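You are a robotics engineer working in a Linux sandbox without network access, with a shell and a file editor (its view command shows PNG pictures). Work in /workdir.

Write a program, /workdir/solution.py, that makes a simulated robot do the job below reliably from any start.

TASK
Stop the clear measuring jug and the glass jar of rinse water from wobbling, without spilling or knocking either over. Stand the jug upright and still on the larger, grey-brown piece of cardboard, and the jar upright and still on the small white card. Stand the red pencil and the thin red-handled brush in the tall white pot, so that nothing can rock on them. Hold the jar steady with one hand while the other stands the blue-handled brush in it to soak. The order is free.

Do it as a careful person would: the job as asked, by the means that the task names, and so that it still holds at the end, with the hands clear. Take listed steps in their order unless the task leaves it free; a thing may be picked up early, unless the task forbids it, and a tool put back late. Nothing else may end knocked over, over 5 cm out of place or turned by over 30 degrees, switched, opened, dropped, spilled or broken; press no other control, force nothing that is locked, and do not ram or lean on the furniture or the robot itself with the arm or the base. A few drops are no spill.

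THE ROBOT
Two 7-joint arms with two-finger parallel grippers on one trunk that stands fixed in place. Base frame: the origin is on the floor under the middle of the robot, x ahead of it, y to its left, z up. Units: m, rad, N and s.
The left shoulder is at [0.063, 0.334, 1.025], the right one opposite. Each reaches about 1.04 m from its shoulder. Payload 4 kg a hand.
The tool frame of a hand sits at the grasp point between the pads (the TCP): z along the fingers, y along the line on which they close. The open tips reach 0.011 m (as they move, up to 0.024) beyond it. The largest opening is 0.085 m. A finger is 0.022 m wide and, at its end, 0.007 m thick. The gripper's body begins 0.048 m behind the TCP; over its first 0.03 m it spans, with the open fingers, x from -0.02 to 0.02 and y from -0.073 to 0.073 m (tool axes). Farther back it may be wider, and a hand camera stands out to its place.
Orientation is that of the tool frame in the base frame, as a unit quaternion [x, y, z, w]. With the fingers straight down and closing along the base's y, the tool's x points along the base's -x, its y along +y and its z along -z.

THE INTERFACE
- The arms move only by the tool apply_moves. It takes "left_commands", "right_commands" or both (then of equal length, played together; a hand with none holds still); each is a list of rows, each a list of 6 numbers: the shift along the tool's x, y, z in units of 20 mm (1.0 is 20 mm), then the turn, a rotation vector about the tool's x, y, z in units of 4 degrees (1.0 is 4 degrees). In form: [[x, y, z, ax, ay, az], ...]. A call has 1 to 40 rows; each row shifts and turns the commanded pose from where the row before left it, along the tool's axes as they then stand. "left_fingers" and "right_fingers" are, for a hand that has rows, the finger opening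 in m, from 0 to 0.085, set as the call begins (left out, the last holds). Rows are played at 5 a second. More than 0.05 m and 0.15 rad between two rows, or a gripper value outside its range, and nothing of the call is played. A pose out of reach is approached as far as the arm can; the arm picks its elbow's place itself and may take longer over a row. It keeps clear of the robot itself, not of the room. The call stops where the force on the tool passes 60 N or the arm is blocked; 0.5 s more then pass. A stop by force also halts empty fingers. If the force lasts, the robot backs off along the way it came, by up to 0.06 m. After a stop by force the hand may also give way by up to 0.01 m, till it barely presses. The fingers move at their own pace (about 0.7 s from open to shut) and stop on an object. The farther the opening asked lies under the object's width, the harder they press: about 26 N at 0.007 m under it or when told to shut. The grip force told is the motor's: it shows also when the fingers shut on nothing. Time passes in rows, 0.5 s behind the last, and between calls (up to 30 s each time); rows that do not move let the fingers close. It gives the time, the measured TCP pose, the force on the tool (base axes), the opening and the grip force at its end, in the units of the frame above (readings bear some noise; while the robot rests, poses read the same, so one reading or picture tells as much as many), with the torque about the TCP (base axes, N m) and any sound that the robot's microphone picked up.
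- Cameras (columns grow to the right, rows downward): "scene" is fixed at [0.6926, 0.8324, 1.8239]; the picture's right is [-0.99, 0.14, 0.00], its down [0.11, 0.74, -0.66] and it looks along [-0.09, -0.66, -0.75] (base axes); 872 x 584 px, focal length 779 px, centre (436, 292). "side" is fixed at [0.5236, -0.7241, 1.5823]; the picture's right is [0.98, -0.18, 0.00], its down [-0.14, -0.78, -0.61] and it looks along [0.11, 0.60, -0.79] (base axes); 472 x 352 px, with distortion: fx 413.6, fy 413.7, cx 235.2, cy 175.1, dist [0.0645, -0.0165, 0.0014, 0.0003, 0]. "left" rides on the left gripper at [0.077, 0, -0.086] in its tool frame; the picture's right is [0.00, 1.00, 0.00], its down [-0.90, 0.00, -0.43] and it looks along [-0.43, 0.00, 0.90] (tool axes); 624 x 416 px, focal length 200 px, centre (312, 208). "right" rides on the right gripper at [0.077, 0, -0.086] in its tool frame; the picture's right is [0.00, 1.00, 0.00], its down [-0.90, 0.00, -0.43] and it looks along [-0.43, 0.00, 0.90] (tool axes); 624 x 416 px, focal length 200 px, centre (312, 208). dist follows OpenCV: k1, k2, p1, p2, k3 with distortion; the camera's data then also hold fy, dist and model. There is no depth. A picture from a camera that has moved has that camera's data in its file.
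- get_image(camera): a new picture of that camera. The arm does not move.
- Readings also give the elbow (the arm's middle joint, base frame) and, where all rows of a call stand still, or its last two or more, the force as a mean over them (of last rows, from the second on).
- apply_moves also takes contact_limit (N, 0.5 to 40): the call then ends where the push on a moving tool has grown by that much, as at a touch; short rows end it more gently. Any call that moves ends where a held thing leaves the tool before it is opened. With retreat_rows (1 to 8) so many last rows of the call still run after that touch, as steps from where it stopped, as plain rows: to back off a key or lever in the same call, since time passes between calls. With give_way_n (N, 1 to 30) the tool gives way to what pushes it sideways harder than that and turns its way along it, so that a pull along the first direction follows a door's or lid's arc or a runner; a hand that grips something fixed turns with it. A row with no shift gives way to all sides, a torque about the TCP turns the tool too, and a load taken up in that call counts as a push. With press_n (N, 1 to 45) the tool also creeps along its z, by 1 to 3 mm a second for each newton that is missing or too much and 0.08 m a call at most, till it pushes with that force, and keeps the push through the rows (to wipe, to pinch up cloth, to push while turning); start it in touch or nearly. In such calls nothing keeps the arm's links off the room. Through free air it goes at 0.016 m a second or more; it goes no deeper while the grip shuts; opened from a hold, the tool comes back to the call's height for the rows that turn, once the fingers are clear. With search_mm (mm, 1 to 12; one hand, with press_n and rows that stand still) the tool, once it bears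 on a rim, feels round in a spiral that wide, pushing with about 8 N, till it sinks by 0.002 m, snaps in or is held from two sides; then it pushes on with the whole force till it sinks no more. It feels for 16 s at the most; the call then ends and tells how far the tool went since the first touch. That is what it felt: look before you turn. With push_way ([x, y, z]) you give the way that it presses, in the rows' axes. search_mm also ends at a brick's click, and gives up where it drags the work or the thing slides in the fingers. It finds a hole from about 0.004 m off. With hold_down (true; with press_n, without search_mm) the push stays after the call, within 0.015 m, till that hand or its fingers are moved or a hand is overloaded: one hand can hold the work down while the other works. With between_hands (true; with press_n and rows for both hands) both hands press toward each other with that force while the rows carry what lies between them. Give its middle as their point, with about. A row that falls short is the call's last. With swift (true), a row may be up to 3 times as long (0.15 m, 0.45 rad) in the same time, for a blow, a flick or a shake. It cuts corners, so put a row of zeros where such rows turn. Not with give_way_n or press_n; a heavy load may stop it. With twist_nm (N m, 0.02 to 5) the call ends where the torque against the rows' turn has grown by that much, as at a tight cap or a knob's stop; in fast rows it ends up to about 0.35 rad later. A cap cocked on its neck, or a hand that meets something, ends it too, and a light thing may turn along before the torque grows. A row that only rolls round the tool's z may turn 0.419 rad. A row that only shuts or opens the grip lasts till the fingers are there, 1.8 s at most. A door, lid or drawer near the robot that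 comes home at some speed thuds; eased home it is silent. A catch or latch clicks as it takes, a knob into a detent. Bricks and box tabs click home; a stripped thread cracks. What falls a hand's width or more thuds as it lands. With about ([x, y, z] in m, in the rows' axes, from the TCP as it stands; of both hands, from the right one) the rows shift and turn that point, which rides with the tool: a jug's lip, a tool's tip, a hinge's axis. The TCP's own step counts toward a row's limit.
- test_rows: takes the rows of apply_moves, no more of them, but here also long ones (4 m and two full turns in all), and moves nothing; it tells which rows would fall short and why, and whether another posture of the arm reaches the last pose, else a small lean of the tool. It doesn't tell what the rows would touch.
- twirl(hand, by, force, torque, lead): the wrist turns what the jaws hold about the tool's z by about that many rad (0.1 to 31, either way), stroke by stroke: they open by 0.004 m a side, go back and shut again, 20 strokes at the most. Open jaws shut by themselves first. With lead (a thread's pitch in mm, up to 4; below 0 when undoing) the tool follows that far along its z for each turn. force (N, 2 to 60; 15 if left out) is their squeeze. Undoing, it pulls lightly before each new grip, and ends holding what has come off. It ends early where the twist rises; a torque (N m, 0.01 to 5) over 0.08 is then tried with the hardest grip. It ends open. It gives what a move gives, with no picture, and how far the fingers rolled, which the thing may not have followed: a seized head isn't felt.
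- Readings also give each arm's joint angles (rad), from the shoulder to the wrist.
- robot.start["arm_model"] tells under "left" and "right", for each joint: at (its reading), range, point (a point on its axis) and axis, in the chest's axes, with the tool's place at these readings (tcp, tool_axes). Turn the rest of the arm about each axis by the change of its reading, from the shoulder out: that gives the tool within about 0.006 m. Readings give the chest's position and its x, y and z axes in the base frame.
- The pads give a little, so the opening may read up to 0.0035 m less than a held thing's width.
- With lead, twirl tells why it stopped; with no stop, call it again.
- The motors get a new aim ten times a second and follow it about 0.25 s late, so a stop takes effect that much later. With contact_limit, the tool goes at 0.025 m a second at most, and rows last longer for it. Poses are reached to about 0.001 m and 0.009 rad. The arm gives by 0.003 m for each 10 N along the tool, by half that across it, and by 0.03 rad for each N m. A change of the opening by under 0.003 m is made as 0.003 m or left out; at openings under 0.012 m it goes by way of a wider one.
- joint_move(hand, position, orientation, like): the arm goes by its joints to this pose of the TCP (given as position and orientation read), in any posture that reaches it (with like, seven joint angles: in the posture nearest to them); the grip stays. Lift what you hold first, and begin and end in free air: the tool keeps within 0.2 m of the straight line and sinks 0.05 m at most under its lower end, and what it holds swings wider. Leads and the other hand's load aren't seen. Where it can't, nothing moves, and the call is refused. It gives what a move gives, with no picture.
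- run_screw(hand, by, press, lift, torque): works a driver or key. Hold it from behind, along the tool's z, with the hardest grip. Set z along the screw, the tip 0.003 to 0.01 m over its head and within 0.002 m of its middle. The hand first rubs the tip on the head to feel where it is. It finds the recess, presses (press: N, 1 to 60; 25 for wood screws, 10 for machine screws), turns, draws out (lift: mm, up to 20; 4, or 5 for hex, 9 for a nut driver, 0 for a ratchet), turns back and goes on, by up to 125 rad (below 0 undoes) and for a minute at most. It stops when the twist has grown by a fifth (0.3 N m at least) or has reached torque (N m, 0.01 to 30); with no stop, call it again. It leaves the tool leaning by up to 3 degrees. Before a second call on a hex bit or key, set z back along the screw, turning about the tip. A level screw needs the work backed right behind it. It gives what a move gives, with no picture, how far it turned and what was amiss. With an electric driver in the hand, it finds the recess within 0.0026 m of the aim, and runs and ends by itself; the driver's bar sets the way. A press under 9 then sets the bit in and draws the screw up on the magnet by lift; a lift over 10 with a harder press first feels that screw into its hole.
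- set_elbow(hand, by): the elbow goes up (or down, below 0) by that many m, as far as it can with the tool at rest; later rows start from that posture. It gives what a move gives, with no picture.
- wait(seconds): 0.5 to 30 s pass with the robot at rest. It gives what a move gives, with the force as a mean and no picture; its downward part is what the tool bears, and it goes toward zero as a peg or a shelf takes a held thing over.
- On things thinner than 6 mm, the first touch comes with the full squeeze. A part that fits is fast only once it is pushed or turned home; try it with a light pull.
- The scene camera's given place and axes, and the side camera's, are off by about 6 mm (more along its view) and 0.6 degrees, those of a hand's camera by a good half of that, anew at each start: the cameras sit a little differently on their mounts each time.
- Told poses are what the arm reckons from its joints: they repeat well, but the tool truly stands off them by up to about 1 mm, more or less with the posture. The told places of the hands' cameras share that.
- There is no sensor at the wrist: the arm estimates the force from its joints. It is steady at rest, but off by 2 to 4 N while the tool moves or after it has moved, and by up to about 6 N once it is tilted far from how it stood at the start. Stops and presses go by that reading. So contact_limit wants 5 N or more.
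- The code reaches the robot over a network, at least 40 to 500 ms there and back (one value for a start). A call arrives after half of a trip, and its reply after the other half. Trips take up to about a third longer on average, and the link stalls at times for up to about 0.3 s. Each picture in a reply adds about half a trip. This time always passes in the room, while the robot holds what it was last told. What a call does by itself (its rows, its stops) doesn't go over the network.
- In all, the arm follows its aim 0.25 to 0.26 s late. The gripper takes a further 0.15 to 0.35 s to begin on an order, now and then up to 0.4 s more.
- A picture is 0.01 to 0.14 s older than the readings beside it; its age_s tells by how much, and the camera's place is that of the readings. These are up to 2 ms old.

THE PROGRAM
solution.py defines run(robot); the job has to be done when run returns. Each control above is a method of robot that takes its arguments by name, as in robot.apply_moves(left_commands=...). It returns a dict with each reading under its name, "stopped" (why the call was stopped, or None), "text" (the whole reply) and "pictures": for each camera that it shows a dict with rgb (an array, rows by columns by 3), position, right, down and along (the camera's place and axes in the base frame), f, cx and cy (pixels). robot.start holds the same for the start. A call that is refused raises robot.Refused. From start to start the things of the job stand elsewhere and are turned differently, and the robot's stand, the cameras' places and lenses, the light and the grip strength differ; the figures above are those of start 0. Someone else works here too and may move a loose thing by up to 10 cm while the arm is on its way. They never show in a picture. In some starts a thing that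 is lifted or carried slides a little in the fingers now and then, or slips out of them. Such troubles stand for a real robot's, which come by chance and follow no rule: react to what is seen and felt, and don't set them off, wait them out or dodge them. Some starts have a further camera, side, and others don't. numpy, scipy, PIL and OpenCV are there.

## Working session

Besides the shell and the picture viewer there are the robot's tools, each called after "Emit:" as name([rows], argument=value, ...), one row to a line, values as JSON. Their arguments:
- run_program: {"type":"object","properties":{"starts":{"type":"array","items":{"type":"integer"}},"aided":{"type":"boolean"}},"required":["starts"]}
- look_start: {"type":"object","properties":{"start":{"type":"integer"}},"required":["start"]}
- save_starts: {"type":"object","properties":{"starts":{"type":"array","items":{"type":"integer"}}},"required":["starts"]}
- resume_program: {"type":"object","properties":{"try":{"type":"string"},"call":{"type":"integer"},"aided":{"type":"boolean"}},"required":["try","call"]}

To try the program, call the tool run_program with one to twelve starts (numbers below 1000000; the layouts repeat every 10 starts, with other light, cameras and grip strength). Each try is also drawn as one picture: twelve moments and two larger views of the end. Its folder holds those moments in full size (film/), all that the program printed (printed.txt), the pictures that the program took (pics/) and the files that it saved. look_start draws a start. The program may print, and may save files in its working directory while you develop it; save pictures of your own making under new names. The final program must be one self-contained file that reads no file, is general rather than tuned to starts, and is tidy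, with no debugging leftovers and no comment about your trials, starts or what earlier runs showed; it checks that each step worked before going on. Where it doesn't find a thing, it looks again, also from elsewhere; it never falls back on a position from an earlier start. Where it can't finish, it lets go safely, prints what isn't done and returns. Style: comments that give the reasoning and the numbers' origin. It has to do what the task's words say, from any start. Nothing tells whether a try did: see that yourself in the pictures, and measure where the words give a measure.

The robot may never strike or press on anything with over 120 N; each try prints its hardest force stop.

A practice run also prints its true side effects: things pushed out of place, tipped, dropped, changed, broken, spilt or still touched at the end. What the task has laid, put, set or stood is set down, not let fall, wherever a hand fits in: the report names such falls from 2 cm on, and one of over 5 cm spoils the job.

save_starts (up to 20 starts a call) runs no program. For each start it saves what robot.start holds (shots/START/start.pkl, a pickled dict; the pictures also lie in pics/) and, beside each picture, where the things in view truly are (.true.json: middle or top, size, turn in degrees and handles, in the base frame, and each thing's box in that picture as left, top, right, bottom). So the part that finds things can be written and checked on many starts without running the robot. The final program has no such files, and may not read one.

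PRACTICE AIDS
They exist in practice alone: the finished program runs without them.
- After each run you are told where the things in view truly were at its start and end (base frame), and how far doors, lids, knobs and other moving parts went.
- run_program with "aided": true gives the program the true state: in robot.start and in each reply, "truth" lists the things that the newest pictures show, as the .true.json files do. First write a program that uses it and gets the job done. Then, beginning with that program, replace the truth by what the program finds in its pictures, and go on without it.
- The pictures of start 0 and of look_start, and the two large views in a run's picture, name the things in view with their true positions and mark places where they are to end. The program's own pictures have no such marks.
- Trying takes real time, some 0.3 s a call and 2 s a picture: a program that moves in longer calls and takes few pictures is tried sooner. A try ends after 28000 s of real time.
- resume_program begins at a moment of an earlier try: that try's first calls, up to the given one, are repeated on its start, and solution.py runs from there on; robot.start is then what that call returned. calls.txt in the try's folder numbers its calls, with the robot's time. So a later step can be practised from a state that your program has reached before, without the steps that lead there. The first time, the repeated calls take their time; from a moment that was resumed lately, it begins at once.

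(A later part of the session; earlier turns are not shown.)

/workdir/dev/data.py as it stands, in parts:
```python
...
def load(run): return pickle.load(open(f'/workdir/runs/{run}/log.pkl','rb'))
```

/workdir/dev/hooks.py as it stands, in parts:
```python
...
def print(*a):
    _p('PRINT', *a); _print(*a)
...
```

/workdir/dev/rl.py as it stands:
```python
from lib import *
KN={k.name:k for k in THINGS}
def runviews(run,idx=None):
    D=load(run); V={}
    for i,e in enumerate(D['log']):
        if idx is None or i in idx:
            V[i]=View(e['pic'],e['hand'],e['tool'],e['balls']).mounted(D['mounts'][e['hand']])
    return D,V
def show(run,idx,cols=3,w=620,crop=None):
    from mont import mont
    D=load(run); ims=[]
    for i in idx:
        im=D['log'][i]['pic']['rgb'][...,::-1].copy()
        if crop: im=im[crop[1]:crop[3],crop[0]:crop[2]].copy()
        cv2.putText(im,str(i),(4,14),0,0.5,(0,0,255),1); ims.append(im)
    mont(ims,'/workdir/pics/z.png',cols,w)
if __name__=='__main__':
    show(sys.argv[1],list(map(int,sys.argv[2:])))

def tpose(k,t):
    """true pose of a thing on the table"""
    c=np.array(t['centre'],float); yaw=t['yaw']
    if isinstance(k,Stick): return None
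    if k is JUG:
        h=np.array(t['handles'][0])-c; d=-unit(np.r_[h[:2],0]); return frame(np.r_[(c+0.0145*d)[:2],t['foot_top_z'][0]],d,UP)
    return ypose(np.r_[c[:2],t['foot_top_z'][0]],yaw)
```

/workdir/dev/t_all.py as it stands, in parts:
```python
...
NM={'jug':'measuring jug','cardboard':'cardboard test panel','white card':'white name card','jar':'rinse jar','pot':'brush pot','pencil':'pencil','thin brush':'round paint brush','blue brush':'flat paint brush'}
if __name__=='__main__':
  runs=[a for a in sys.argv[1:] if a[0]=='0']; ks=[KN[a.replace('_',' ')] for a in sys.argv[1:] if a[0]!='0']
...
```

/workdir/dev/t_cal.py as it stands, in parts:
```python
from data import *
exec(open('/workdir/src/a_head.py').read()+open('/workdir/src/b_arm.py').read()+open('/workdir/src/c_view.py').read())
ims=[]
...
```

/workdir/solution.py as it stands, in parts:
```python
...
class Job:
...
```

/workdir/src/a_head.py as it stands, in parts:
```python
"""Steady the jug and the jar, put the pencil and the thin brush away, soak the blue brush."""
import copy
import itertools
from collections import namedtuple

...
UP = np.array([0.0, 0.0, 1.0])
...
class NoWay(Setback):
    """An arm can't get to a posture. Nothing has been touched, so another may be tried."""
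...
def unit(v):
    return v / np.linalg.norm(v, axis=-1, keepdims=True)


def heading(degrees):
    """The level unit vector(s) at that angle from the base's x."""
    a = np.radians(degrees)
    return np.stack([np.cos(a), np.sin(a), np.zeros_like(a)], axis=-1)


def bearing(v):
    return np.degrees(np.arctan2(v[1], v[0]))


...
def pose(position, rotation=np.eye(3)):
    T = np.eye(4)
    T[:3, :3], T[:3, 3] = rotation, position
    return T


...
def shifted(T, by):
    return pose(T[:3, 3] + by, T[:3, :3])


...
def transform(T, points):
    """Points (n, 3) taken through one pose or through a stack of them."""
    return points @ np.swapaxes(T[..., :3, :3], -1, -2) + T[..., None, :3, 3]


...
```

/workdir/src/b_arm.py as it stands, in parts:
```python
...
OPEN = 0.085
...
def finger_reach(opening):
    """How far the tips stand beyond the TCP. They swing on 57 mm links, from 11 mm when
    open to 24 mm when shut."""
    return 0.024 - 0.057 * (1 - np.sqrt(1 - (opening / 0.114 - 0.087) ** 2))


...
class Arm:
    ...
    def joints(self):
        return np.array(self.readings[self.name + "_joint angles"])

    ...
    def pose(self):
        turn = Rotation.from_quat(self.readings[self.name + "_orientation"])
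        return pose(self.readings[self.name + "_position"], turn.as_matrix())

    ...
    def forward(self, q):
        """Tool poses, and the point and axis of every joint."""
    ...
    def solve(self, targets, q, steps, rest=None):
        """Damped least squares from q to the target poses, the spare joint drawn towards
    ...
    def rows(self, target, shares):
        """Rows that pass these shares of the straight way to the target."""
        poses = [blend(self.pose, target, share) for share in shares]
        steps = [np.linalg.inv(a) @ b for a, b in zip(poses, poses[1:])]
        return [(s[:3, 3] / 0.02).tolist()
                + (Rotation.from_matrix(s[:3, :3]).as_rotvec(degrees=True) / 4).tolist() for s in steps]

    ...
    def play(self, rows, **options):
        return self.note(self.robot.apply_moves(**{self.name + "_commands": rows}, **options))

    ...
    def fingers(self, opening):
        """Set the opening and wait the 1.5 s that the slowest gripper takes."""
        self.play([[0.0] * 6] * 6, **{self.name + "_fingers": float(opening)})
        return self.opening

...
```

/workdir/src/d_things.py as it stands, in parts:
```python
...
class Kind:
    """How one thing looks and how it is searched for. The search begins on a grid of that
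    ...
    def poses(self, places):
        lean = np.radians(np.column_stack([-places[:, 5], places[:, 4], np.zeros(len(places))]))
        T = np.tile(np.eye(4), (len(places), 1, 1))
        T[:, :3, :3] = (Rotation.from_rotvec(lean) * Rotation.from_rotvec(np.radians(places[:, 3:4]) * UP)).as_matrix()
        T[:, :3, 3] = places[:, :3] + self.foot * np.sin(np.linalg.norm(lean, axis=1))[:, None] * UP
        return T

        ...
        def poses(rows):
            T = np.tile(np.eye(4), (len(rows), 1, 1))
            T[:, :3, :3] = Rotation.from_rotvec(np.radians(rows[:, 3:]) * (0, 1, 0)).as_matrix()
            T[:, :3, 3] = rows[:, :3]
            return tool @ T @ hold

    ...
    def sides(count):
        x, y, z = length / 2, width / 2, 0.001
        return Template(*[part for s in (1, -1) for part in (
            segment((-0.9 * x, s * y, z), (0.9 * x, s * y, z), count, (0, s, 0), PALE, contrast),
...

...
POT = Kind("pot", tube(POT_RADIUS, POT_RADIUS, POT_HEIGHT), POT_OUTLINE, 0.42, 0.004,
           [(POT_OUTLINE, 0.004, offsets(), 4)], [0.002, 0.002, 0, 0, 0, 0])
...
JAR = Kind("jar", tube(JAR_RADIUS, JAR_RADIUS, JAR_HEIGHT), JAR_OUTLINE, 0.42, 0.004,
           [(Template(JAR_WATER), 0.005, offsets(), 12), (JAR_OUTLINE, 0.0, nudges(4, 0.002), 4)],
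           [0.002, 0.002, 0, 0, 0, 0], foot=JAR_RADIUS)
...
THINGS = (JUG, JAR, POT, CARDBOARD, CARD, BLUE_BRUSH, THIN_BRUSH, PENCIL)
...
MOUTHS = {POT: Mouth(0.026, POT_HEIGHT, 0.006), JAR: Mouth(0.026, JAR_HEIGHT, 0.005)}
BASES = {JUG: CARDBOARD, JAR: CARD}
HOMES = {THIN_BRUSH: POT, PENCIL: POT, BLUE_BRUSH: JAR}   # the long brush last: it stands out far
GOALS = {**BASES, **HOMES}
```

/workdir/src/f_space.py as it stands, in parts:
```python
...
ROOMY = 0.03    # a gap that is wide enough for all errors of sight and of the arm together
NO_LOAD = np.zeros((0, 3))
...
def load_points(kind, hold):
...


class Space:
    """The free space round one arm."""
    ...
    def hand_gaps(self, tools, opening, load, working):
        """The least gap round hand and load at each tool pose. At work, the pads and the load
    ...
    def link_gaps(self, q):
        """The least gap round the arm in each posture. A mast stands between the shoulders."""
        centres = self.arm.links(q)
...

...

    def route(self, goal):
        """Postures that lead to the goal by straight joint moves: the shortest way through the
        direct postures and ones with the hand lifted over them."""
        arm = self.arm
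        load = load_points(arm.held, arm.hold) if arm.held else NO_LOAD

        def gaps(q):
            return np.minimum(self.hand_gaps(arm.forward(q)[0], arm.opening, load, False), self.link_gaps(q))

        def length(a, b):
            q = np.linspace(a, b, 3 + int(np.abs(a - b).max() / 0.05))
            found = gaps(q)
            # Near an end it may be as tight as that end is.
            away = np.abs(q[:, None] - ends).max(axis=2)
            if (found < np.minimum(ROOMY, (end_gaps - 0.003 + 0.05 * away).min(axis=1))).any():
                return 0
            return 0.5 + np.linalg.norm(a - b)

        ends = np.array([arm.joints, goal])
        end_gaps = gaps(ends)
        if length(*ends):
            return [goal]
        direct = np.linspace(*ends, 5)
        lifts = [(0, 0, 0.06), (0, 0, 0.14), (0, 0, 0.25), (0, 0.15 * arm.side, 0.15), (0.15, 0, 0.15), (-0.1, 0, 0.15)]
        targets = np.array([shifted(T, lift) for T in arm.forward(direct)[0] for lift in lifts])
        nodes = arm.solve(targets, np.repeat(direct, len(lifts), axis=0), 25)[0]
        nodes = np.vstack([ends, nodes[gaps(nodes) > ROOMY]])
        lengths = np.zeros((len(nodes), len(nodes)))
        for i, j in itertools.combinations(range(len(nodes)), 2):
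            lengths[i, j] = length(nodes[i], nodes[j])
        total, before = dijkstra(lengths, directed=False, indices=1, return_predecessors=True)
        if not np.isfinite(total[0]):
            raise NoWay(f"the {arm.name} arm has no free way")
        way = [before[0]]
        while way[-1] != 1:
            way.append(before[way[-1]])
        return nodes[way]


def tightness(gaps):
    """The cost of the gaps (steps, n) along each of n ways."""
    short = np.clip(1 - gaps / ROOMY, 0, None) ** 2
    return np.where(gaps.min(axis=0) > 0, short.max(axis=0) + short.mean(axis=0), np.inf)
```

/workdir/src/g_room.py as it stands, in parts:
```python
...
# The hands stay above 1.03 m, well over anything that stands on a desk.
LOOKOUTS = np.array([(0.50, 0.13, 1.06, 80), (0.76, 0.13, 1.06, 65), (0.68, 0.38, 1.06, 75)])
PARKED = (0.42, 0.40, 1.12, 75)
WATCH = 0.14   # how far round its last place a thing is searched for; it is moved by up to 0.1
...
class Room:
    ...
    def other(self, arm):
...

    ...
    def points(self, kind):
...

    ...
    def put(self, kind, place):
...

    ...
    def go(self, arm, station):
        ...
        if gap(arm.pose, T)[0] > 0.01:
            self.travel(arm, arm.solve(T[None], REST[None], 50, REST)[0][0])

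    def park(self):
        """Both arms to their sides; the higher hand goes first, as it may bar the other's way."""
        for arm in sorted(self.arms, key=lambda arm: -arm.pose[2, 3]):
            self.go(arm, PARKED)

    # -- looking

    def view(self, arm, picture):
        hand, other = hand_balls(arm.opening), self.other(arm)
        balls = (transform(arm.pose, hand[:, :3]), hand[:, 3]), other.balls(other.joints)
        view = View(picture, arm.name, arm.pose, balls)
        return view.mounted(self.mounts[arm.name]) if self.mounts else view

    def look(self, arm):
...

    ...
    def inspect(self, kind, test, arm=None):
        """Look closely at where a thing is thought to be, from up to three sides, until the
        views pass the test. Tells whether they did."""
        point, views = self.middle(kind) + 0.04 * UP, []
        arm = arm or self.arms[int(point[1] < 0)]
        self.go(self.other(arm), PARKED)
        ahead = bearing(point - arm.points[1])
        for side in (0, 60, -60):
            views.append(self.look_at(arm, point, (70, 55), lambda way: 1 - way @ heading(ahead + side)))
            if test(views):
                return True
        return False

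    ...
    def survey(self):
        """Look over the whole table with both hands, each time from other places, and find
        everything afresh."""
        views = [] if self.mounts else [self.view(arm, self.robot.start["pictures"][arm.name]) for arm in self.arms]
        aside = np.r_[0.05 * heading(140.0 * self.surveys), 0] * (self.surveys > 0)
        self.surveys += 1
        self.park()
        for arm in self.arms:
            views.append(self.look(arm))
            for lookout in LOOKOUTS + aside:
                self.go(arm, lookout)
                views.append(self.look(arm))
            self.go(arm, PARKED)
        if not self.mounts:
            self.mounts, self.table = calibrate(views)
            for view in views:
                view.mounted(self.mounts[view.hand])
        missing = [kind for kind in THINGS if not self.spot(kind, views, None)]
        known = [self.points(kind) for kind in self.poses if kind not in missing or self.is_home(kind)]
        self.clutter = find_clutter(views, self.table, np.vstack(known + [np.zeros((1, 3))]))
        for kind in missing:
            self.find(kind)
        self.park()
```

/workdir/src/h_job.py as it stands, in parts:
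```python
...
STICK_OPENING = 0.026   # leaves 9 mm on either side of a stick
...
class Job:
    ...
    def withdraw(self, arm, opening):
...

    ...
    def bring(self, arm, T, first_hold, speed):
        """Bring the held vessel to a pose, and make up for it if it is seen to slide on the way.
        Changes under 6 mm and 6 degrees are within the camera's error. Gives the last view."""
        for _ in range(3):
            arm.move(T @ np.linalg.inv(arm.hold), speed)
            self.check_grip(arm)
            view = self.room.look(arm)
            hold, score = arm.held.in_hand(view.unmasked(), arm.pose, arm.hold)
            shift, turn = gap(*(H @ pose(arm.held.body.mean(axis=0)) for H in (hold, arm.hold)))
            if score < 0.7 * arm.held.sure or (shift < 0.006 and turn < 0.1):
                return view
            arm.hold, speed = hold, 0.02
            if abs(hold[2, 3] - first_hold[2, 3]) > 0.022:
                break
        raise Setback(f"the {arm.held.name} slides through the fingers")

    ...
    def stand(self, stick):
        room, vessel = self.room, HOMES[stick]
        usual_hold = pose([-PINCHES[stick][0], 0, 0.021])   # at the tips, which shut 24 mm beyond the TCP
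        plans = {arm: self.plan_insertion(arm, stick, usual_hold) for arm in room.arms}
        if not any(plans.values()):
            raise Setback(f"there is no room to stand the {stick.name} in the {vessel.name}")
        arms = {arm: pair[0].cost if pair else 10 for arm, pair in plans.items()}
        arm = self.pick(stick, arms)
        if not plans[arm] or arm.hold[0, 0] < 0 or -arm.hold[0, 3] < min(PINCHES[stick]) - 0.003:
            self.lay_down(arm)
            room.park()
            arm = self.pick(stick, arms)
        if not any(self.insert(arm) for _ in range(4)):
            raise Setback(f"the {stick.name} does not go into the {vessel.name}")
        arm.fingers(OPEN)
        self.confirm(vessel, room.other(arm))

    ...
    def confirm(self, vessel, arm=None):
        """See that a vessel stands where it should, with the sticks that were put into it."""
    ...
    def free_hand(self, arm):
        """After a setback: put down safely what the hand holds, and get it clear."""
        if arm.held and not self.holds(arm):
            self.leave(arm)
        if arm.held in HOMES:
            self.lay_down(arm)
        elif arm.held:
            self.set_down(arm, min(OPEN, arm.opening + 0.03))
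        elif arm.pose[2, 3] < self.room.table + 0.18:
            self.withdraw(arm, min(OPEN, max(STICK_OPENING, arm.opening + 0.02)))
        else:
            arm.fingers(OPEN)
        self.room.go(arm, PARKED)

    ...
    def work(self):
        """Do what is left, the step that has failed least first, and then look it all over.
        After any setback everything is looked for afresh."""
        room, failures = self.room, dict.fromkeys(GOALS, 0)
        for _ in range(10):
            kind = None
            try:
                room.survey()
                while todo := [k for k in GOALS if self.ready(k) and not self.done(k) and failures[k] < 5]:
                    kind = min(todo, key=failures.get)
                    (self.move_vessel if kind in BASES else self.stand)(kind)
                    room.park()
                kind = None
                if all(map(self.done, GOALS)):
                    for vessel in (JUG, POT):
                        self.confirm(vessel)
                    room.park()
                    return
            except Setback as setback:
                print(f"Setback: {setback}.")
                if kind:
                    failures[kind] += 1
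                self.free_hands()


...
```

```bash
cd /workdir/dev; cat > fake.py <<'E'
# kinematic stand-in: fake.py [-v] [-m seed] layouts...
from t_all import *
import traceback
VERB='-v' in sys.argv
class Kin:
    class Refused(Exception): pass
    def __init__(s,start): s.start=start; s.calls=0; s.t=0
    def rep(s,arm,q,w,stopped=None):
        T=arm.forward(q[None])[0][0]; n=arm.name; s.calls+=1
        return {n+'_position':T[:3,3].tolist(),n+'_orientation':Rotation.from_matrix(T[:3,:3]).as_quat().tolist(),n+'_joint angles':q.tolist(),n+'_width':w,'stopped':stopped}
    def joint_move(s,hand,like,**k):
        arm=s.room.arms[hand=='right']; s.t+=2+2*np.abs(arm.joints-like).max(); return s.rep(arm,np.array(like),arm.opening)
    def apply_moves(s,contact_limit=None,**k):
        arm=s.room.arms['right_commands' in k]; rows=np.array(k[arm.name+'_commands']); w=k.get(arm.name+'_fingers',arm.opening); s.t+=1+len(rows)/5
        assert np.linalg.norm(rows[:,:3],axis=1).max()*.02<.05 and np.linalg.norm(rows[:,3:],axis=1).max()*4<8.5
        if w==0: w=0.063 if arm.opening>.07 else .005
        T=arm.pose; q=arm.joints[None]
        for r in rows:
            T=T@pose(r[:3]*.02,Rotation.from_rotvec(r[3:]*4,degrees=True).as_matrix()); q=arm.solve(T[None],q,4)[0]
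            low=T[2,3]+T[2,2]*finger_reach(w)
            if arm.held: low=min(low,transform(T@arm.hold,arm.held.body)[:,2].min())
            if contact_limit and low<s.room.table: return s.rep(arm,q[0],w,'touch')
        return s.rep(arm,q[0],w)
def trial(lay,seed=None):
    R=pickle.load(open(f'cache/room{lay}.pkl','rb')); rob=Kin(R['start']); job=Job(rob); room=rob.room=job.room; log=[]
    room.table=R['table']; room.clutter=R['clutter']
    for n,p in R['places'].items(): room.put(KN[n],p)
    if seed is not None:
        rng=np.random.default_rng(seed*10+lay)
        for _ in range(500):
            k=THINGS[(seed) % 8]; p=R['places'][k.name].copy(); p[:2]+=heading(rng.uniform(0,360))[:2]*rng.uniform(.04,.1); p[4:]=0
            if k not in (POT,JAR): p[3]+=rng.uniform(-20,20)
            pts=transform(k.pose(p),k.body)[:,:2]; others=np.vstack([room.clutter]+[room.points(o) for o in room.poses if o is not k and not (o in HOMES and k in BASES)])[:,:2]
            if cKDTree(others).query(pts)[0].min()>.008 and pts[:,0].min()>R['places']['pencil'][0]-.125: room.put(k,p); log.append(f'<{k.name} {np.round(p[:2],2)}>'); break
    room.look=lambda arm: type('V',(),{'unmasked':lambda s:None})()
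    room.spot=lambda *a: True
    def home(stick,views):
        T=room.poses[stick].copy(); m=MOUTHS[HOMES[stick]]; c=room.poses[HOMES[stick]][:3,3]; w=heading(bearing(T[:,0])+1e-3)
        T[:3,3]=c-w*.022+UP*m.floor; T[:3,0]=unit(c+w*.022+UP*m.height-T[:3,3]); room.poses[stick]=T; return True
    room.spot_at_home=home
    def survey():
        room.surveys+=1
        if room.surveys>3: raise KeyboardInterrupt
        room.park()
    room.survey=survey
    Kind.in_hand=lambda s,v,tool,hold:(hold,1)
    def desc(p): return f"{p.arm.name[0].upper()}{p.cost:.1f}@{bearing(p.path[-1][:3,2]+p.path[-1][:3,0]):.0f}/{np.degrees(np.arcsin(-np.clip(p.path[-1][2,2],-1,1))):.0f}"
    op=room.plan
    def plan(what,*a,**k):
        p=op(what,*a,**k)
        if what!='look' and (VERB or p.cost>1): log.append(what.replace('the ','')+':'+desc(p))
        return p
    room.plan=plan; opi=job.plan_insertion
    def pi(arm,stick,hold):
        r=opi(arm,stick,hold)
        if arm.held and r and (VERB or r[0].cost>1.2): log.append('in '+stick.name+':'+' '.join(desc(p) for p in r if p))
        return r
    job.plan_insertion=pi
    globals()['print']=lambda *a:log.append('!!'+a[0])
    t=time.process_time()
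    try: job.work()
    except KeyboardInterrupt: pass
    finally: del globals()['print']
    print(lay,seed,'OK' if all(map(job.done,GOALS)) else 'FAIL',f'{rob.t:.0f}s cpu{time.process_time()-t:.0f}',' | '.join(log),flush=True)
if __name__=='__main__':
    import lib
    a=[x for x in sys.argv[1:] if x!='-v']; seeds=[None]
    if a[0]=='-m': seeds=eval(a[1]); a=a[2:]
    for seed in seeds:
        for lay in a: trial(int(lay),seed)
E
python3 - <<'E'
import re
s=open('/workdir/dev/fake.py').read()
s=s.replace("globals()['print']=lambda","import lib; lib.print=lambda").replace("finally: del globals()['print']","finally: del lib.print")
open('/workdir/dev/fake.py','w').write(s)
E
time (python3 fake.py -v 0 1 2 3 4 > /tmp/a.txt 2>&1 & python3 fake.py -v 5 6 7 8 9 > /tmp/b.txt 2>&1; wait); cat /tmp/a.txt /tmp/b.txt | tail -30
```

```text
0 None OK 366s cpu16 take jug:L0.1@-85/86 | carry jug:L0.1@-85/86 | take jar:R0.1@20/60 | carry jar:R0.2@20/60 | take thin brush:R0.1@-90/90 | in thin brush:R0.8@-90/-0 | !!Setback: the right arm has no free way. | take pencil:L0.1@-90/90 | in pencil:L1.8@-75/8 | take blue brush:L0.1@99/90 | in blue brush:L1.5@-46/-9 R0.5@66/41
1 None OK 367s cpu23 take jug:L0.1@-93/86 | carry jug:L0.1@-93/86 | take jar:R0.1@20/60 | carry jar:R0.2@20/60 | take thin brush:R0.7@-90/90 | in thin brush:R0.8@90/-0 | take pencil:R0.1@-90/90 | in pencil:R1.1@90/-0 | take blue brush:L0.1@-79/90 | in blue brush:L1.3@-45/-6 R0.3@54/33
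2 None FAIL 420s cpu24 take jug:L0.1@-92/86 | carry jug:L0.1@-92/86 | take jar:L0.3@-10/60 | carry jar:L0.4@-10/60 | take thin brush:R0.1@-90/90 | in thin brush:R0.8@-90/-0 | !!Setback: the right arm has no free way. | take pencil:L0.1@-90/90 | in pencil:L1.8@-90/8 | !!Setback: the left arm has no free way. | lay pencil down:L0.1@-90/90 | take blue brush:L2.1@-90/90 | lay blue brush down:L0.2@-90/90 | take blue brush:L0.1@90/90 | in blue brush:L1.3@7/20 R0.2@24/25 | take pencil:L0.1@-90/90 | in pencil:L1.8@-90/8 | !!Setback: the left arm has no free way. | lay pencil down:L0.1@-90/90
3 None OK 376s cpu9 take jug:L0.1@-93/86 | carry jug:L0.1@-93/86 | take jar:L0.4@-10/35 | carry jar:L0.4@-10/35 | take thin brush:R0.1@-90/90 | in thin brush:R0.8@-75/-0 | take pencil:L0.1@-90/90 | in pencil:L1.1@-120/-0 | take blue brush:L0.1@-98/90 | in blue brush:L1.4@-20/9 R0.2@23/25
4 None OK 388s cpu17 take jug:L0.1@-94/86 | carry jug:L0.1@-94/86 | take jar:R0.3@20/45 | carry jar:R0.4@20/45 | take thin brush:R0.1@-90/90 | in thin brush:R0.8@105/-0 | take pencil:R0.2@-90/90 | in pencil:R1.1@105/-0 | take blue brush:L0.1@-83/90 | in blue brush:L1.3@10/18 R0.2@36/33
5 None FAIL 373s cpu28 take jug:L0.1@-92/86 | carry jug:L0.1@-92/86 | take jar:R0.1@20/60 | carry jar:R0.1@20/60 | take thin brush:R0.1@-90/90 | in thin brush:R0.8@-105/-0 | !!Setback: the right arm has no free way. | take pencil:L0.1@-90/90 | in pencil:L1.8@-90/8 | !!Setback: the left arm has no free way. | lay pencil down:L0.2@-90/90 | take blue brush:L0.2@-81/90 | in blue brush:L1.3@-75/-6 R0.3@25/41 | take pencil:L0.1@-90/90 | in pencil:L1.8@-90/8 | !!Setback: the left arm has no free way. | lay pencil down:L0.2@-90/90
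6 None OK 382s cpu17 take jug:L0.1@-86/86 | carry jug:L0.1@-86/86 | take jar:R0.1@30/60 | carry jar:R0.1@30/60 | take thin brush:R0.4@-90/90 | in thin brush:R0.7@-75/-0 | !!Setback: the right arm has no free way. | take pencil:L0.1@-91/90 | in pencil:L1.8@-45/8 | take blue brush:L0.3@-85/90 | in blue brush:L1.4@-46/-9 R0.4@68/41
7 None OK 362s cpu19 take jug:L0.1@-91/86 | carry jug:L0.1@-91/86 | take jar:R0.1@20/60 | carry jar:R0.2@20/60 | take thin brush:R0.1@-90/90 | in thin brush:R0.8@75/-0 | take pencil:R0.2@-91/90 | in pencil:R1.1@75/-0 | take blue brush:L0.1@-73/90 | in blue brush:L1.3@11/18 R0.3@39/25
8 None OK 371s cpu17 take jug:L0.1@-93/86 | carry jug:L0.4@-48/86 | take jar:R0.1@20/60 | carry jar:R0.4@20/60 | take thin brush:R0.1@-90/90 | in thin brush:R1.1@-120/8 | !!Setback: the right arm has no free way. | !!While freeing the right hand: the right hand did not get there: out of reach. | take pencil:L0.1@-90/90 | in pencil:L1.2@-120/-0 | take blue brush:L0.1@-77/90 | in blue brush:L1.4@-30/-5 R0.4@65/41
9 None OK 411s cpu20 take jug:L0.1@-93/86 | carry jug:L0.1@-93/86 | take jar:R0.4@10/60 | carry jar:R0.5@40/60 | take thin brush:R2.2@90/90 | lay thin brush down:R0.6@30/90 | take thin brush:L0.2@-150/90 | in thin brush:L0.8@-105/-0 | take pencil:L0.1@-90/90 | in pencil:L1.2@-105/-0 | take blue brush:R0.2@-164/90 | in blue brush:R1.3@45/-3 L0.3@-43/41
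real	1m42.783s
user	3m10.192s
sys	0m0.535s
```

```bash
cd /workdir/dev; cat > t_route.py <<'E'
from fake import *
np.set_printoptions(linewidth=200,precision=2,suppress=True)
o=Space.route
def r(self,goal):
    try: return o(self,goal)
    except NoWay:
        arm=self.arm; q=np.linspace(arm.joints,goal,14); load=load_points(arm.held,arm.hold) if arm.held else NO_LOAD
        print('from',arm.joints,'to',goal); print(' hand',self.hand_gaps(arm.forward(q)[0],arm.opening,load,False)*100); print(' link',self.link_gaps(q)*100); print(' tcp',arm.forward(q)[0][::3,:3,3].tolist().__repr__()[:0],arm.forward(q)[0][::3,:3,3].ravel()); raise KeyboardInterrupt
Space.route=r
for l in sys.argv[1:]: trial(int(l))
E
python3 t_route.py 0 8 6 | cut -c1-200
```

```text
from [ 1.09  1.64  1.29  1.4   0.07  1.27 -1.87] to [-0.11 -0.06  0.13  1.72 -0.06  1.23  0.25]
 hand [ 5.65  1.73 -0.87 -0.36 -0.34  0.38  1.63  2.83  3.09  1.24  0.74 -1.38 -2.21 -1.75]
 link [ 4.8   4.8   4.8   4.8   4.8   2.59 -1.04 -4.55 -3.49 -4.35 -1.08  2.06  3.82  4.8 ]
 tcp  [ 0.55 -0.37  0.89  0.5  -0.42  0.86  0.47 -0.42  0.88  0.47 -0.41  0.96  0.44 -0.4   1.08]
0 None FAIL 167s cpu6 
from [ 0.95  1.46  1.12  1.2   0.02  1.84 -2.  ] to [-0.11 -0.06  0.12  1.72 -0.06  1.23  0.25]
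 hand [4.   3.68 2.75 2.64 1.01 0.78 2.11 3.81 5.66 5.8  5.8  5.8  5.8  5.8 ]
 link [ 3.11 -0.75 -3.78 -4.2  -4.16 -4.53 -2.47  1.75  4.8   4.8   4.8   4.8   4.8   4.8 ]
 tcp  [ 0.44 -0.31  0.9   0.44 -0.36  0.91  0.44 -0.38  0.94  0.44 -0.39  1.    0.43 -0.4   1.09]
8 None FAIL 170s cpu8 
from [ 1.13  1.63  1.28  1.25  0.16  1.2  -1.89] to [-0.11 -0.06  0.13  1.72 -0.06  1.23  0.25]
 hand [ 4.65  0.19 -0.35 -1.04 -1.2   0.47  2.63  3.04  0.23  0.8   2.07  0.55 -0.26 -0.24]
 link [ 3.7   4.8   4.8   1.6  -1.53 -3.44 -4.26 -4.02 -4.11 -1.43  1.39  4.21  4.8   4.8 ]
 tcp  [ 0.62 -0.29  0.89  0.57 -0.39  0.87  0.53 -0.42  0.9   0.49 -0.41  0.97  0.44 -0.41  1.08]
6 None FAIL 173s cpu7 
```

```bash
cd /workdir; python3 - <<'E'
p='/workdir/src/g_room.py'; s=open(p).read()
a=s.index('        """Both arms to their sides;'); b=s.index("    # -- looking")
s=s[:a]+'''        """Both arms to their sides. The higher hand goes first, unless the other bars its way."""
        first, second = sorted(self.arms, key=lambda arm: -arm.pose[2, 3])
        with contextlib.suppress(NoWay):
            self.go(first, PARKED)
        self.go(second, PARKED)
        self.go(first, PARKED)

'''+s[b:]
s=s.replace('''        arm = arm or self.arms[int(point[1] < 0)]
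        self.go(self.other(arm), PARKED)
''','''        if arm is None:
            self.park()
            arm = self.arms[int(point[1] < 0)]
''')
open(p,'w').write(s)
p='/workdir/src/a_head.py'; s=open(p).read(); s=s.replace('import copy\n','import contextlib\nimport copy\n'); open(p,'w').write(s)
p='/workdir/src/h_job.py'; s=open(p).read()
s=s.replace("self.confirm(vessel, room.other(arm))","self.confirm(vessel)")
s=s.replace('''            self.withdraw(arm, min(OPEN, max(STICK_OPENING, arm.opening + 0.02)))
        else:
            arm.fingers(OPEN)
''','''            with contextlib.suppress(Setback):
                self.withdraw(arm, min(OPEN, max(STICK_OPENING, arm.opening + 0.02)))
        arm.fingers(OPEN)
''')
open(p,'w').write(s)
E
cd dev; time (python3 fake.py 0 1 2 3 4 > /tmp/a.txt 2>&1 & python3 fake.py 5 6 7 8 9 > /tmp/b.txt 2>&1; wait); cat /tmp/a.txt /tmp/b.txt | tail -30
```

```text
0 None OK 373s cpu14 in blue brush:L1.5@-46/-9 R0.5@66/41
1 None OK 380s cpu22 in blue brush:L1.3@-45/-6 R0.3@54/33
2 None OK 414s cpu16 take blue brush:L2.1@-90/90 | in blue brush:R1.3@45/-6 L0.3@-52/41
3 None OK 384s cpu9 in blue brush:L1.4@-20/9 R0.2@23/25
4 None OK 397s cpu18 in blue brush:L1.3@10/18 R0.2@36/33
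5 None FAIL 423s cpu30 !!Setback: the left arm has no free way. | in blue brush:L1.3@-75/-6 R0.3@25/41 | !!Setback: the left arm has no free way. | !!Setback: the left arm has no free way.
6 None OK 384s cpu18 in blue brush:L1.4@-46/-9 R0.4@68/41
7 None OK 376s cpu20 in blue brush:L1.3@11/18 R0.3@39/25
8 None FAIL 420s cpu27 !!Setback: the left arm has no free way. | in blue brush:L1.4@-30/-5 R0.4@65/41 | !!Setback: the left arm has no free way. | !!Setback: the left arm has no free way.
9 None OK 426s cpu21 take thin brush:R2.2@90/90 | in blue brush:R1.3@45/-3 L0.3@-43/41
real	1m57.045s
user	3m16.190s
sys	0m0.586s
```

```bash
cd /workdir/dev; sed -i 's/raise KeyboardInterrupt/print(" who", "".join(f.name+" " for f in traceback.extract_stack()[-6:-1])); raise/' t_route.py; sed -i 's/if room.surveys>3/if room.surveys>int(os.environ.get("SV",3))/' fake.py; SV=1 python3 t_route.py 5 8 -v 2>&1 | cut -c1-330 | head -30
```

```text
from [ 0.66  0.95 -0.29  1.06  0.25  1.16  0.65] to [ 0.43  1.38 -1.17  0.91 -0.67  0.6   1.9 ]
 hand [ 5.8   4.38  2.43  1.1   0.41  0.38  0.99  0.74  1.51  1.78  0.26 -0.55  1.11  3.27]
 link [4.8 4.8 4.8 4.8 4.8 4.8 4.8 4.8 4.8 4.8 4.8 4.8 4.8 4.8]
 tcp  [ 0.5  -0.11  0.84  0.43 -0.22  0.83  0.38 -0.32  0.87  0.38 -0.39  0.95  0.43 -0.42  1.03]
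 who work stand <genexpr> insert travel 
5 None FAIL 235s cpu11 take jug:L0.1@-92/86 | carry jug:L0.1@-92/86 | take jar:R0.1@20/60 | carry jar:R0.1@20/60 | take thin brush:R0.1@-90/90 | in thin brush:R0.8@-105/-0 | take pencil:L0.1@-90/90 | in pencil:L1.1@-105/-0 | !!Setback: the left arm has no free way. | lay pencil down:L0.2@-90/90
from [ 0.56  0.87 -0.32  1.24  0.28  1.07  0.67] to [ 0.33  1.34 -1.09  0.96 -0.65  0.94  1.87]
 hand [ 4.94  4.85  3.2   1.96  0.97  0.18 -0.95 -0.4  -0.75 -0.16 -0.65  0.11  1.27  3.02]
 link [4.8 4.8 4.8 4.8 4.8 4.8 4.8 4.8 4.8 4.8 4.8 4.8 4.8 4.8]
 tcp  [ 0.5  -0.06  0.84  0.43 -0.15  0.83  0.38 -0.24  0.86  0.36 -0.3   0.94  0.39 -0.34  1.03]
 who work stand <genexpr> insert travel 
8 None FAIL 235s cpu13 take jug:L0.1@-93/86 | carry jug:L0.4@-48/86 | take jar:R0.1@20/60 | carry jar:R0.4@20/60 | take thin brush:R0.1@-90/90 | in thin brush:R1.1@-120/8 | take pencil:L0.1@-90/90 | in pencil:L1.1@-120/-0 | !!Setback: the left arm has no free way. | lay pencil down:L0.1@-90/90
Traceback (most recent call last):
  File "/workdir/dev/t_route.py", line 10, in <module>
    for l in sys.argv[1:]: trial(int(l))
                                 ~~~^^^
ValueError: invalid literal for int() with base 10: '-v'
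```

```bash
cd /workdir; python3 - <<'E'
p='/workdir/src/f_space.py'; s=open(p).read()
a=s.index('    def route('); b=s.index("def tightness")
s=s[:a]+'''    def route(self, goal):
        """Postures that lead to the goal by straight joint moves: the shortest free way through
        postures with the hand lifted over the direct way, and others scattered round them."""
        arm = self.arm
        load = load_points(arm.held, arm.hold) if arm.held else NO_LOAD

        def gaps(q):
            return np.minimum(self.hand_gaps(arm.forward(q)[0], arm.opening, load, False), self.link_gaps(q))

        @functools.cache
        def is_free(i, j):
            q = np.linspace(nodes[i], nodes[j], 3 + int(np.abs(nodes[i] - nodes[j]).max() / 0.05))
            # Near an end it may be as tight as that end is.
            away = np.abs(q[:, None] - ends).max(axis=2)
            return (gaps(q) >= np.minimum(ROOMY, (end_gaps - 0.003 + 0.05 * away).min(axis=1))).all()

        ends = np.array([arm.joints, goal])
        end_gaps, direct = gaps(ends), np.linspace(*ends, 5)
        lifts = [(0, 0, 0.06), (0, 0, 0.14), (0, 0, 0.25), (0, 0.15 * arm.side, 0.15), (0.15, 0, 0.15), (-0.1, 0, 0.15)]
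        targets = np.array([shifted(T, lift) for T in arm.forward(direct)[0] for lift in lifts])
        nodes = arm.solve(targets, np.repeat(direct, len(lifts), axis=0), 25)[0]
        scattered = nodes + np.random.default_rng(0).normal(0, 0.25, (2, *nodes.shape))
        nodes = np.vstack([nodes, *np.clip(scattered, arm.low + 0.1, arm.high - 0.1)])
        nodes = np.vstack([ends, nodes[gaps(nodes) > ROOMY]])
        lengths = 0.5 + np.linalg.norm(nodes[:, None] - nodes, axis=2)
        while True:   # legs are only checked once they lie on the shortest way that is left
            total, before = dijkstra(lengths, directed=False, indices=1, return_predecessors=True)
            if not np.isfinite(total[0]):
                raise NoWay(f"the {arm.name} arm has no free way")
            way = [0]
            while way[-1] != 1:
                way.append(before[way[-1]])
            barred = [leg for leg in zip(way, way[1:]) if not is_free(*sorted(leg))]
            if not barred:
                return nodes[way[1:]]
            for i, j in barred:
                lengths[i, j] = lengths[j, i] = 0


'''+s[b:]
open(p,'w').write(s)
p='/workdir/src/a_head.py'; s=open(p).read(); s=s.replace('import itertools\n','import functools\nimport itertools\n'); open(p,'w').write(s)
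p='/workdir/src/g_room.py'; s=open(p).read()
s=s.replace("LOOKOUTS = np.array([(0.50,","LOOKOUTS = np.array([(0.42, 0.40, 1.12, 75), (0.50,").replace("PARKED = (0.42, 0.40, 1.12, 75)","PARKED = (0.36, 0.56, 1.14, 75)   # out of the other arm's way")
s=s.replace('''            views.append(self.look(arm))
            for lookout''','''            for lookout''')
open(p,'w').write(s)
E
cd dev; time (python3 fake.py 0 1 2 3 4 > /tmp/a.txt 2>&1 & python3 fake.py 5 6 7 8 9 > /tmp/b.txt 2>&1; wait); cat /tmp/a.txt /tmp/b.txt | tail -30
```

```text
0 None OK 398s cpu12 in blue brush:L1.5@-46/-9 R0.5@66/41
1 None OK 410s cpu18 in blue brush:L1.3@-45/-6 R0.3@54/33
2 None OK 437s cpu15 take blue brush:L2.1@-90/90 | in blue brush:R1.3@45/-6 L0.3@-52/41
3 None OK 395s cpu8 in blue brush:L1.4@-20/9 R0.2@23/25
4 None OK 412s cpu13 in blue brush:L1.3@10/18 R0.3@36/33
5 None OK 397s cpu19 in blue brush:L1.3@-75/-6 R0.3@25/41
6 None OK 393s cpu14 in blue brush:L1.4@-46/-9 R0.4@68/41
7 None OK 405s cpu15 in blue brush:L1.3@11/18 R0.3@39/25
8 None OK 394s cpu14 in blue brush:L1.4@-30/-5 R0.4@65/41
9 None OK 430s cpu16 take thin brush:R2.2@90/90 | in blue brush:R1.4@45/-3 L0.3@-43/41
real	1m19.149s
user	2m24.831s
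sys	0m0.553s
```

```bash
cd /workdir && ls && cat mk.sh && wc -l src/*.py && cat dev/hooks.py
```

```text
dev
dev.txt
g.py
lg.sh
mk.sh
mont.py
pics
runs
shots
solution.py
src
start0
tr.py
#!/bin/sh
cd /workdir; cat src/*.py > solution.py; [ "$1" = final ] || cat dev/hooks.py >> solution.py; python3 -c "import solution"
  105 src/a_head.py
  152 src/b_arm.py
  217 src/c_view.py
  220 src/d_things.py
   34 src/e_clutter.py
  124 src/f_space.py
  203 src/g_room.py
  424 src/h_job.py
 1479 total


# ======== development hooks ========
import pickle, time, traceback
_run = run
_LOG = []; _T0 = time.time(); _TR = {}
_NM = {'measuring jug':JUG,'cardboard test panel':CARDBOARD,'white name card':CARD,'rinse jar':JAR,'brush pot':POT,'pencil':PENCIL,'round paint brush':THIN_BRUSH,'flat paint brush':BLUE_BRUSH}
_OUT = open('dev.txt', 'w')
_N = [0]
def _p(*a):
    _OUT.write(f"[{_N[0]}] " + ' '.join(str(x) for x in a) + '\n'); _OUT.flush()
_print = print
def print(*a):
    _p('PRINT', *a); _print(*a)
def _j(v): return ','.join(f'{x:.0f}' for x in v)
def _held(rep, h):
    for a in (_R[0].arms if _R else []):
        t = _TR.get(a.held)
        if a.name == h and t:
            T = pose(rep[h + '_position'], Rotation.from_quat(rep[h + '_orientation']).as_matrix())
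            return ['HELD', np.round(transform(np.linalg.inv(T), np.array([t['centre']]))[0] * 1000).astype(int).tolist(), t.get('tilt'), t.get('foot_top_z', [0])[0]]
    return []
class _Rob:
    def __init__(s, r): s.r = r; s.start = r.start; s.Refused = r.Refused; s.take(r.start)
    def take(s, rep):
        for t in rep.get('truth') or []:
            if t['name'] in _NM: _TR[_NM[t['name']]] = t
    def __getattr__(s, n):
        f = getattr(s.r, n)
        def g(**k):
            _N[0] += 1
            rep = f(**k); s.take(rep)
            h = k.get('hand') or k.get('camera') or ('left' if 'left_commands' in k else 'right')
            if n != 'get_image' and n != 'test_rows':
                _p(n[:5], h[0], f"t={rep['time_s']:.0f}", 'lim' if 'contact_limit' in k else '', _j(np.array(rep[h + '_position']) * 1000), 'F', _j(rep[h + '_contact_force']),
                   'w', rep[h + '_width'], *(['q', _j(np.array(rep[h + '_joint angles']) * 10)] if n[0] == 'j' else []), (rep['stopped'] or '').replace('the force on the tool changed by as much as was asked', 'TOUCH'), *[f'{kk}={v}' for kk, v in rep.items() if 'sound' in kk or 'hear' in kk], *_held(rep, h))
            return rep
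        return g
_view = Room.view
def _v(self, arm, picture):
    v = _view(self, arm, picture); v.idx = len(_LOG)
    _LOG.append(dict(pic=picture, hand=arm.name, tool=arm.pose, balls=v.balls, truth={k.name: t for k, t in _TR.items()}, call=_N[0],
                     poses={k.name: T for k, T in self.poses.items()}, places={k.name: T for k, T in self.places.items()},
                     held={a.name: (a.held.name, a.hold, a.pose) for a in self.arms if a.held}))
    _p('view', v.idx, arm.name)
    return v
Room.view = _v
def _err(k, T):
    t = _TR.get(k)
    if t is None: return ''
    c = transform(T, np.array([[k.length / 2, 0, 0] if isinstance(k, Stick) else [-0.015, 0, .0725] if k is JUG else [0, 0, 0]]))[0]
    return f"err {np.round((c - t['centre'])[:3 if isinstance(k, Stick) else 2] * 1000, 1).tolist()} tilt {t.get('tilt')}"
_search = Kind.search
def _s(self, views, table, area=AREA):
    r = _search(self, views, table, area)
    if self is not GLASS:
        far = [sc for p, sc in r if np.linalg.norm(p[:2] - r[0][0][:2]) > .04]
        _p('search', self.name, [v.idx for v in views], f"{r[0][1]:.2f}/{max(far, default=0):.2f}")
    return r
Kind.search = _s
_spot = Room.spot
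def _sp(self, kind, views, *a, **k):
    r = _spot(self, kind, views, *a, **k)
    _p('spot', kind.name, r, *((np.round(self.places[kind], 3).tolist(), _err(kind, self.poses[kind])) if r else ()))
    return r
Room.spot = _sp
_bp = Kind.best_pose
def _a(self, t, views, *a, **k):
    r = _bp(self, t, views, *a, **k); _p('best_pose', self.name, [v.idx for v in views], f'{r[1]:.2f}', np.round(r[0][:3, 0 if self in HOMES else 2], 2).tolist(), 'z', round(r[0][2, 3], 3), _err(self, r[0])); return r
Kind.best_pose = _a
_choose = Space.choose
def _c(self, options, *a, **k):
    t = time.process_time(); r = _choose(self, options, *a, **k)
    _p('choose', self.arm.name, len(options), f'{time.process_time() - t:.1f}s', r and (float(round(r.cost, 2)), 'az', round(bearing(r.path[-1][:3, 2] + r.path[-1][:3, 0])), 'pitch', round(np.degrees(np.arcsin(-np.clip(r.path[-1][2, 2], -1, 1)))), np.round(r.posture, 1).tolist()))
    return r
Space.choose = _c
_init = Room.__init__
_R = []
def _i(self, robot): _init(self, robot); _R.append(self)
Room.__init__ = _i
def run(robot):
    try: _run(_Rob(robot))
    except Exception: print(traceback.format_exc()[-700:])
    finally:
        r = _R[0]; _p('real', round(time.time() - _T0), 'cpu', round(time.process_time()))
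        pickle.dump(dict(log=_LOG, mounts=r.mounts, table=r.table, clutter=r.clutter, start={k: v for k, v in robot.start.items() if k != 'pictures'}), open('log.pkl', 'wb'))
```

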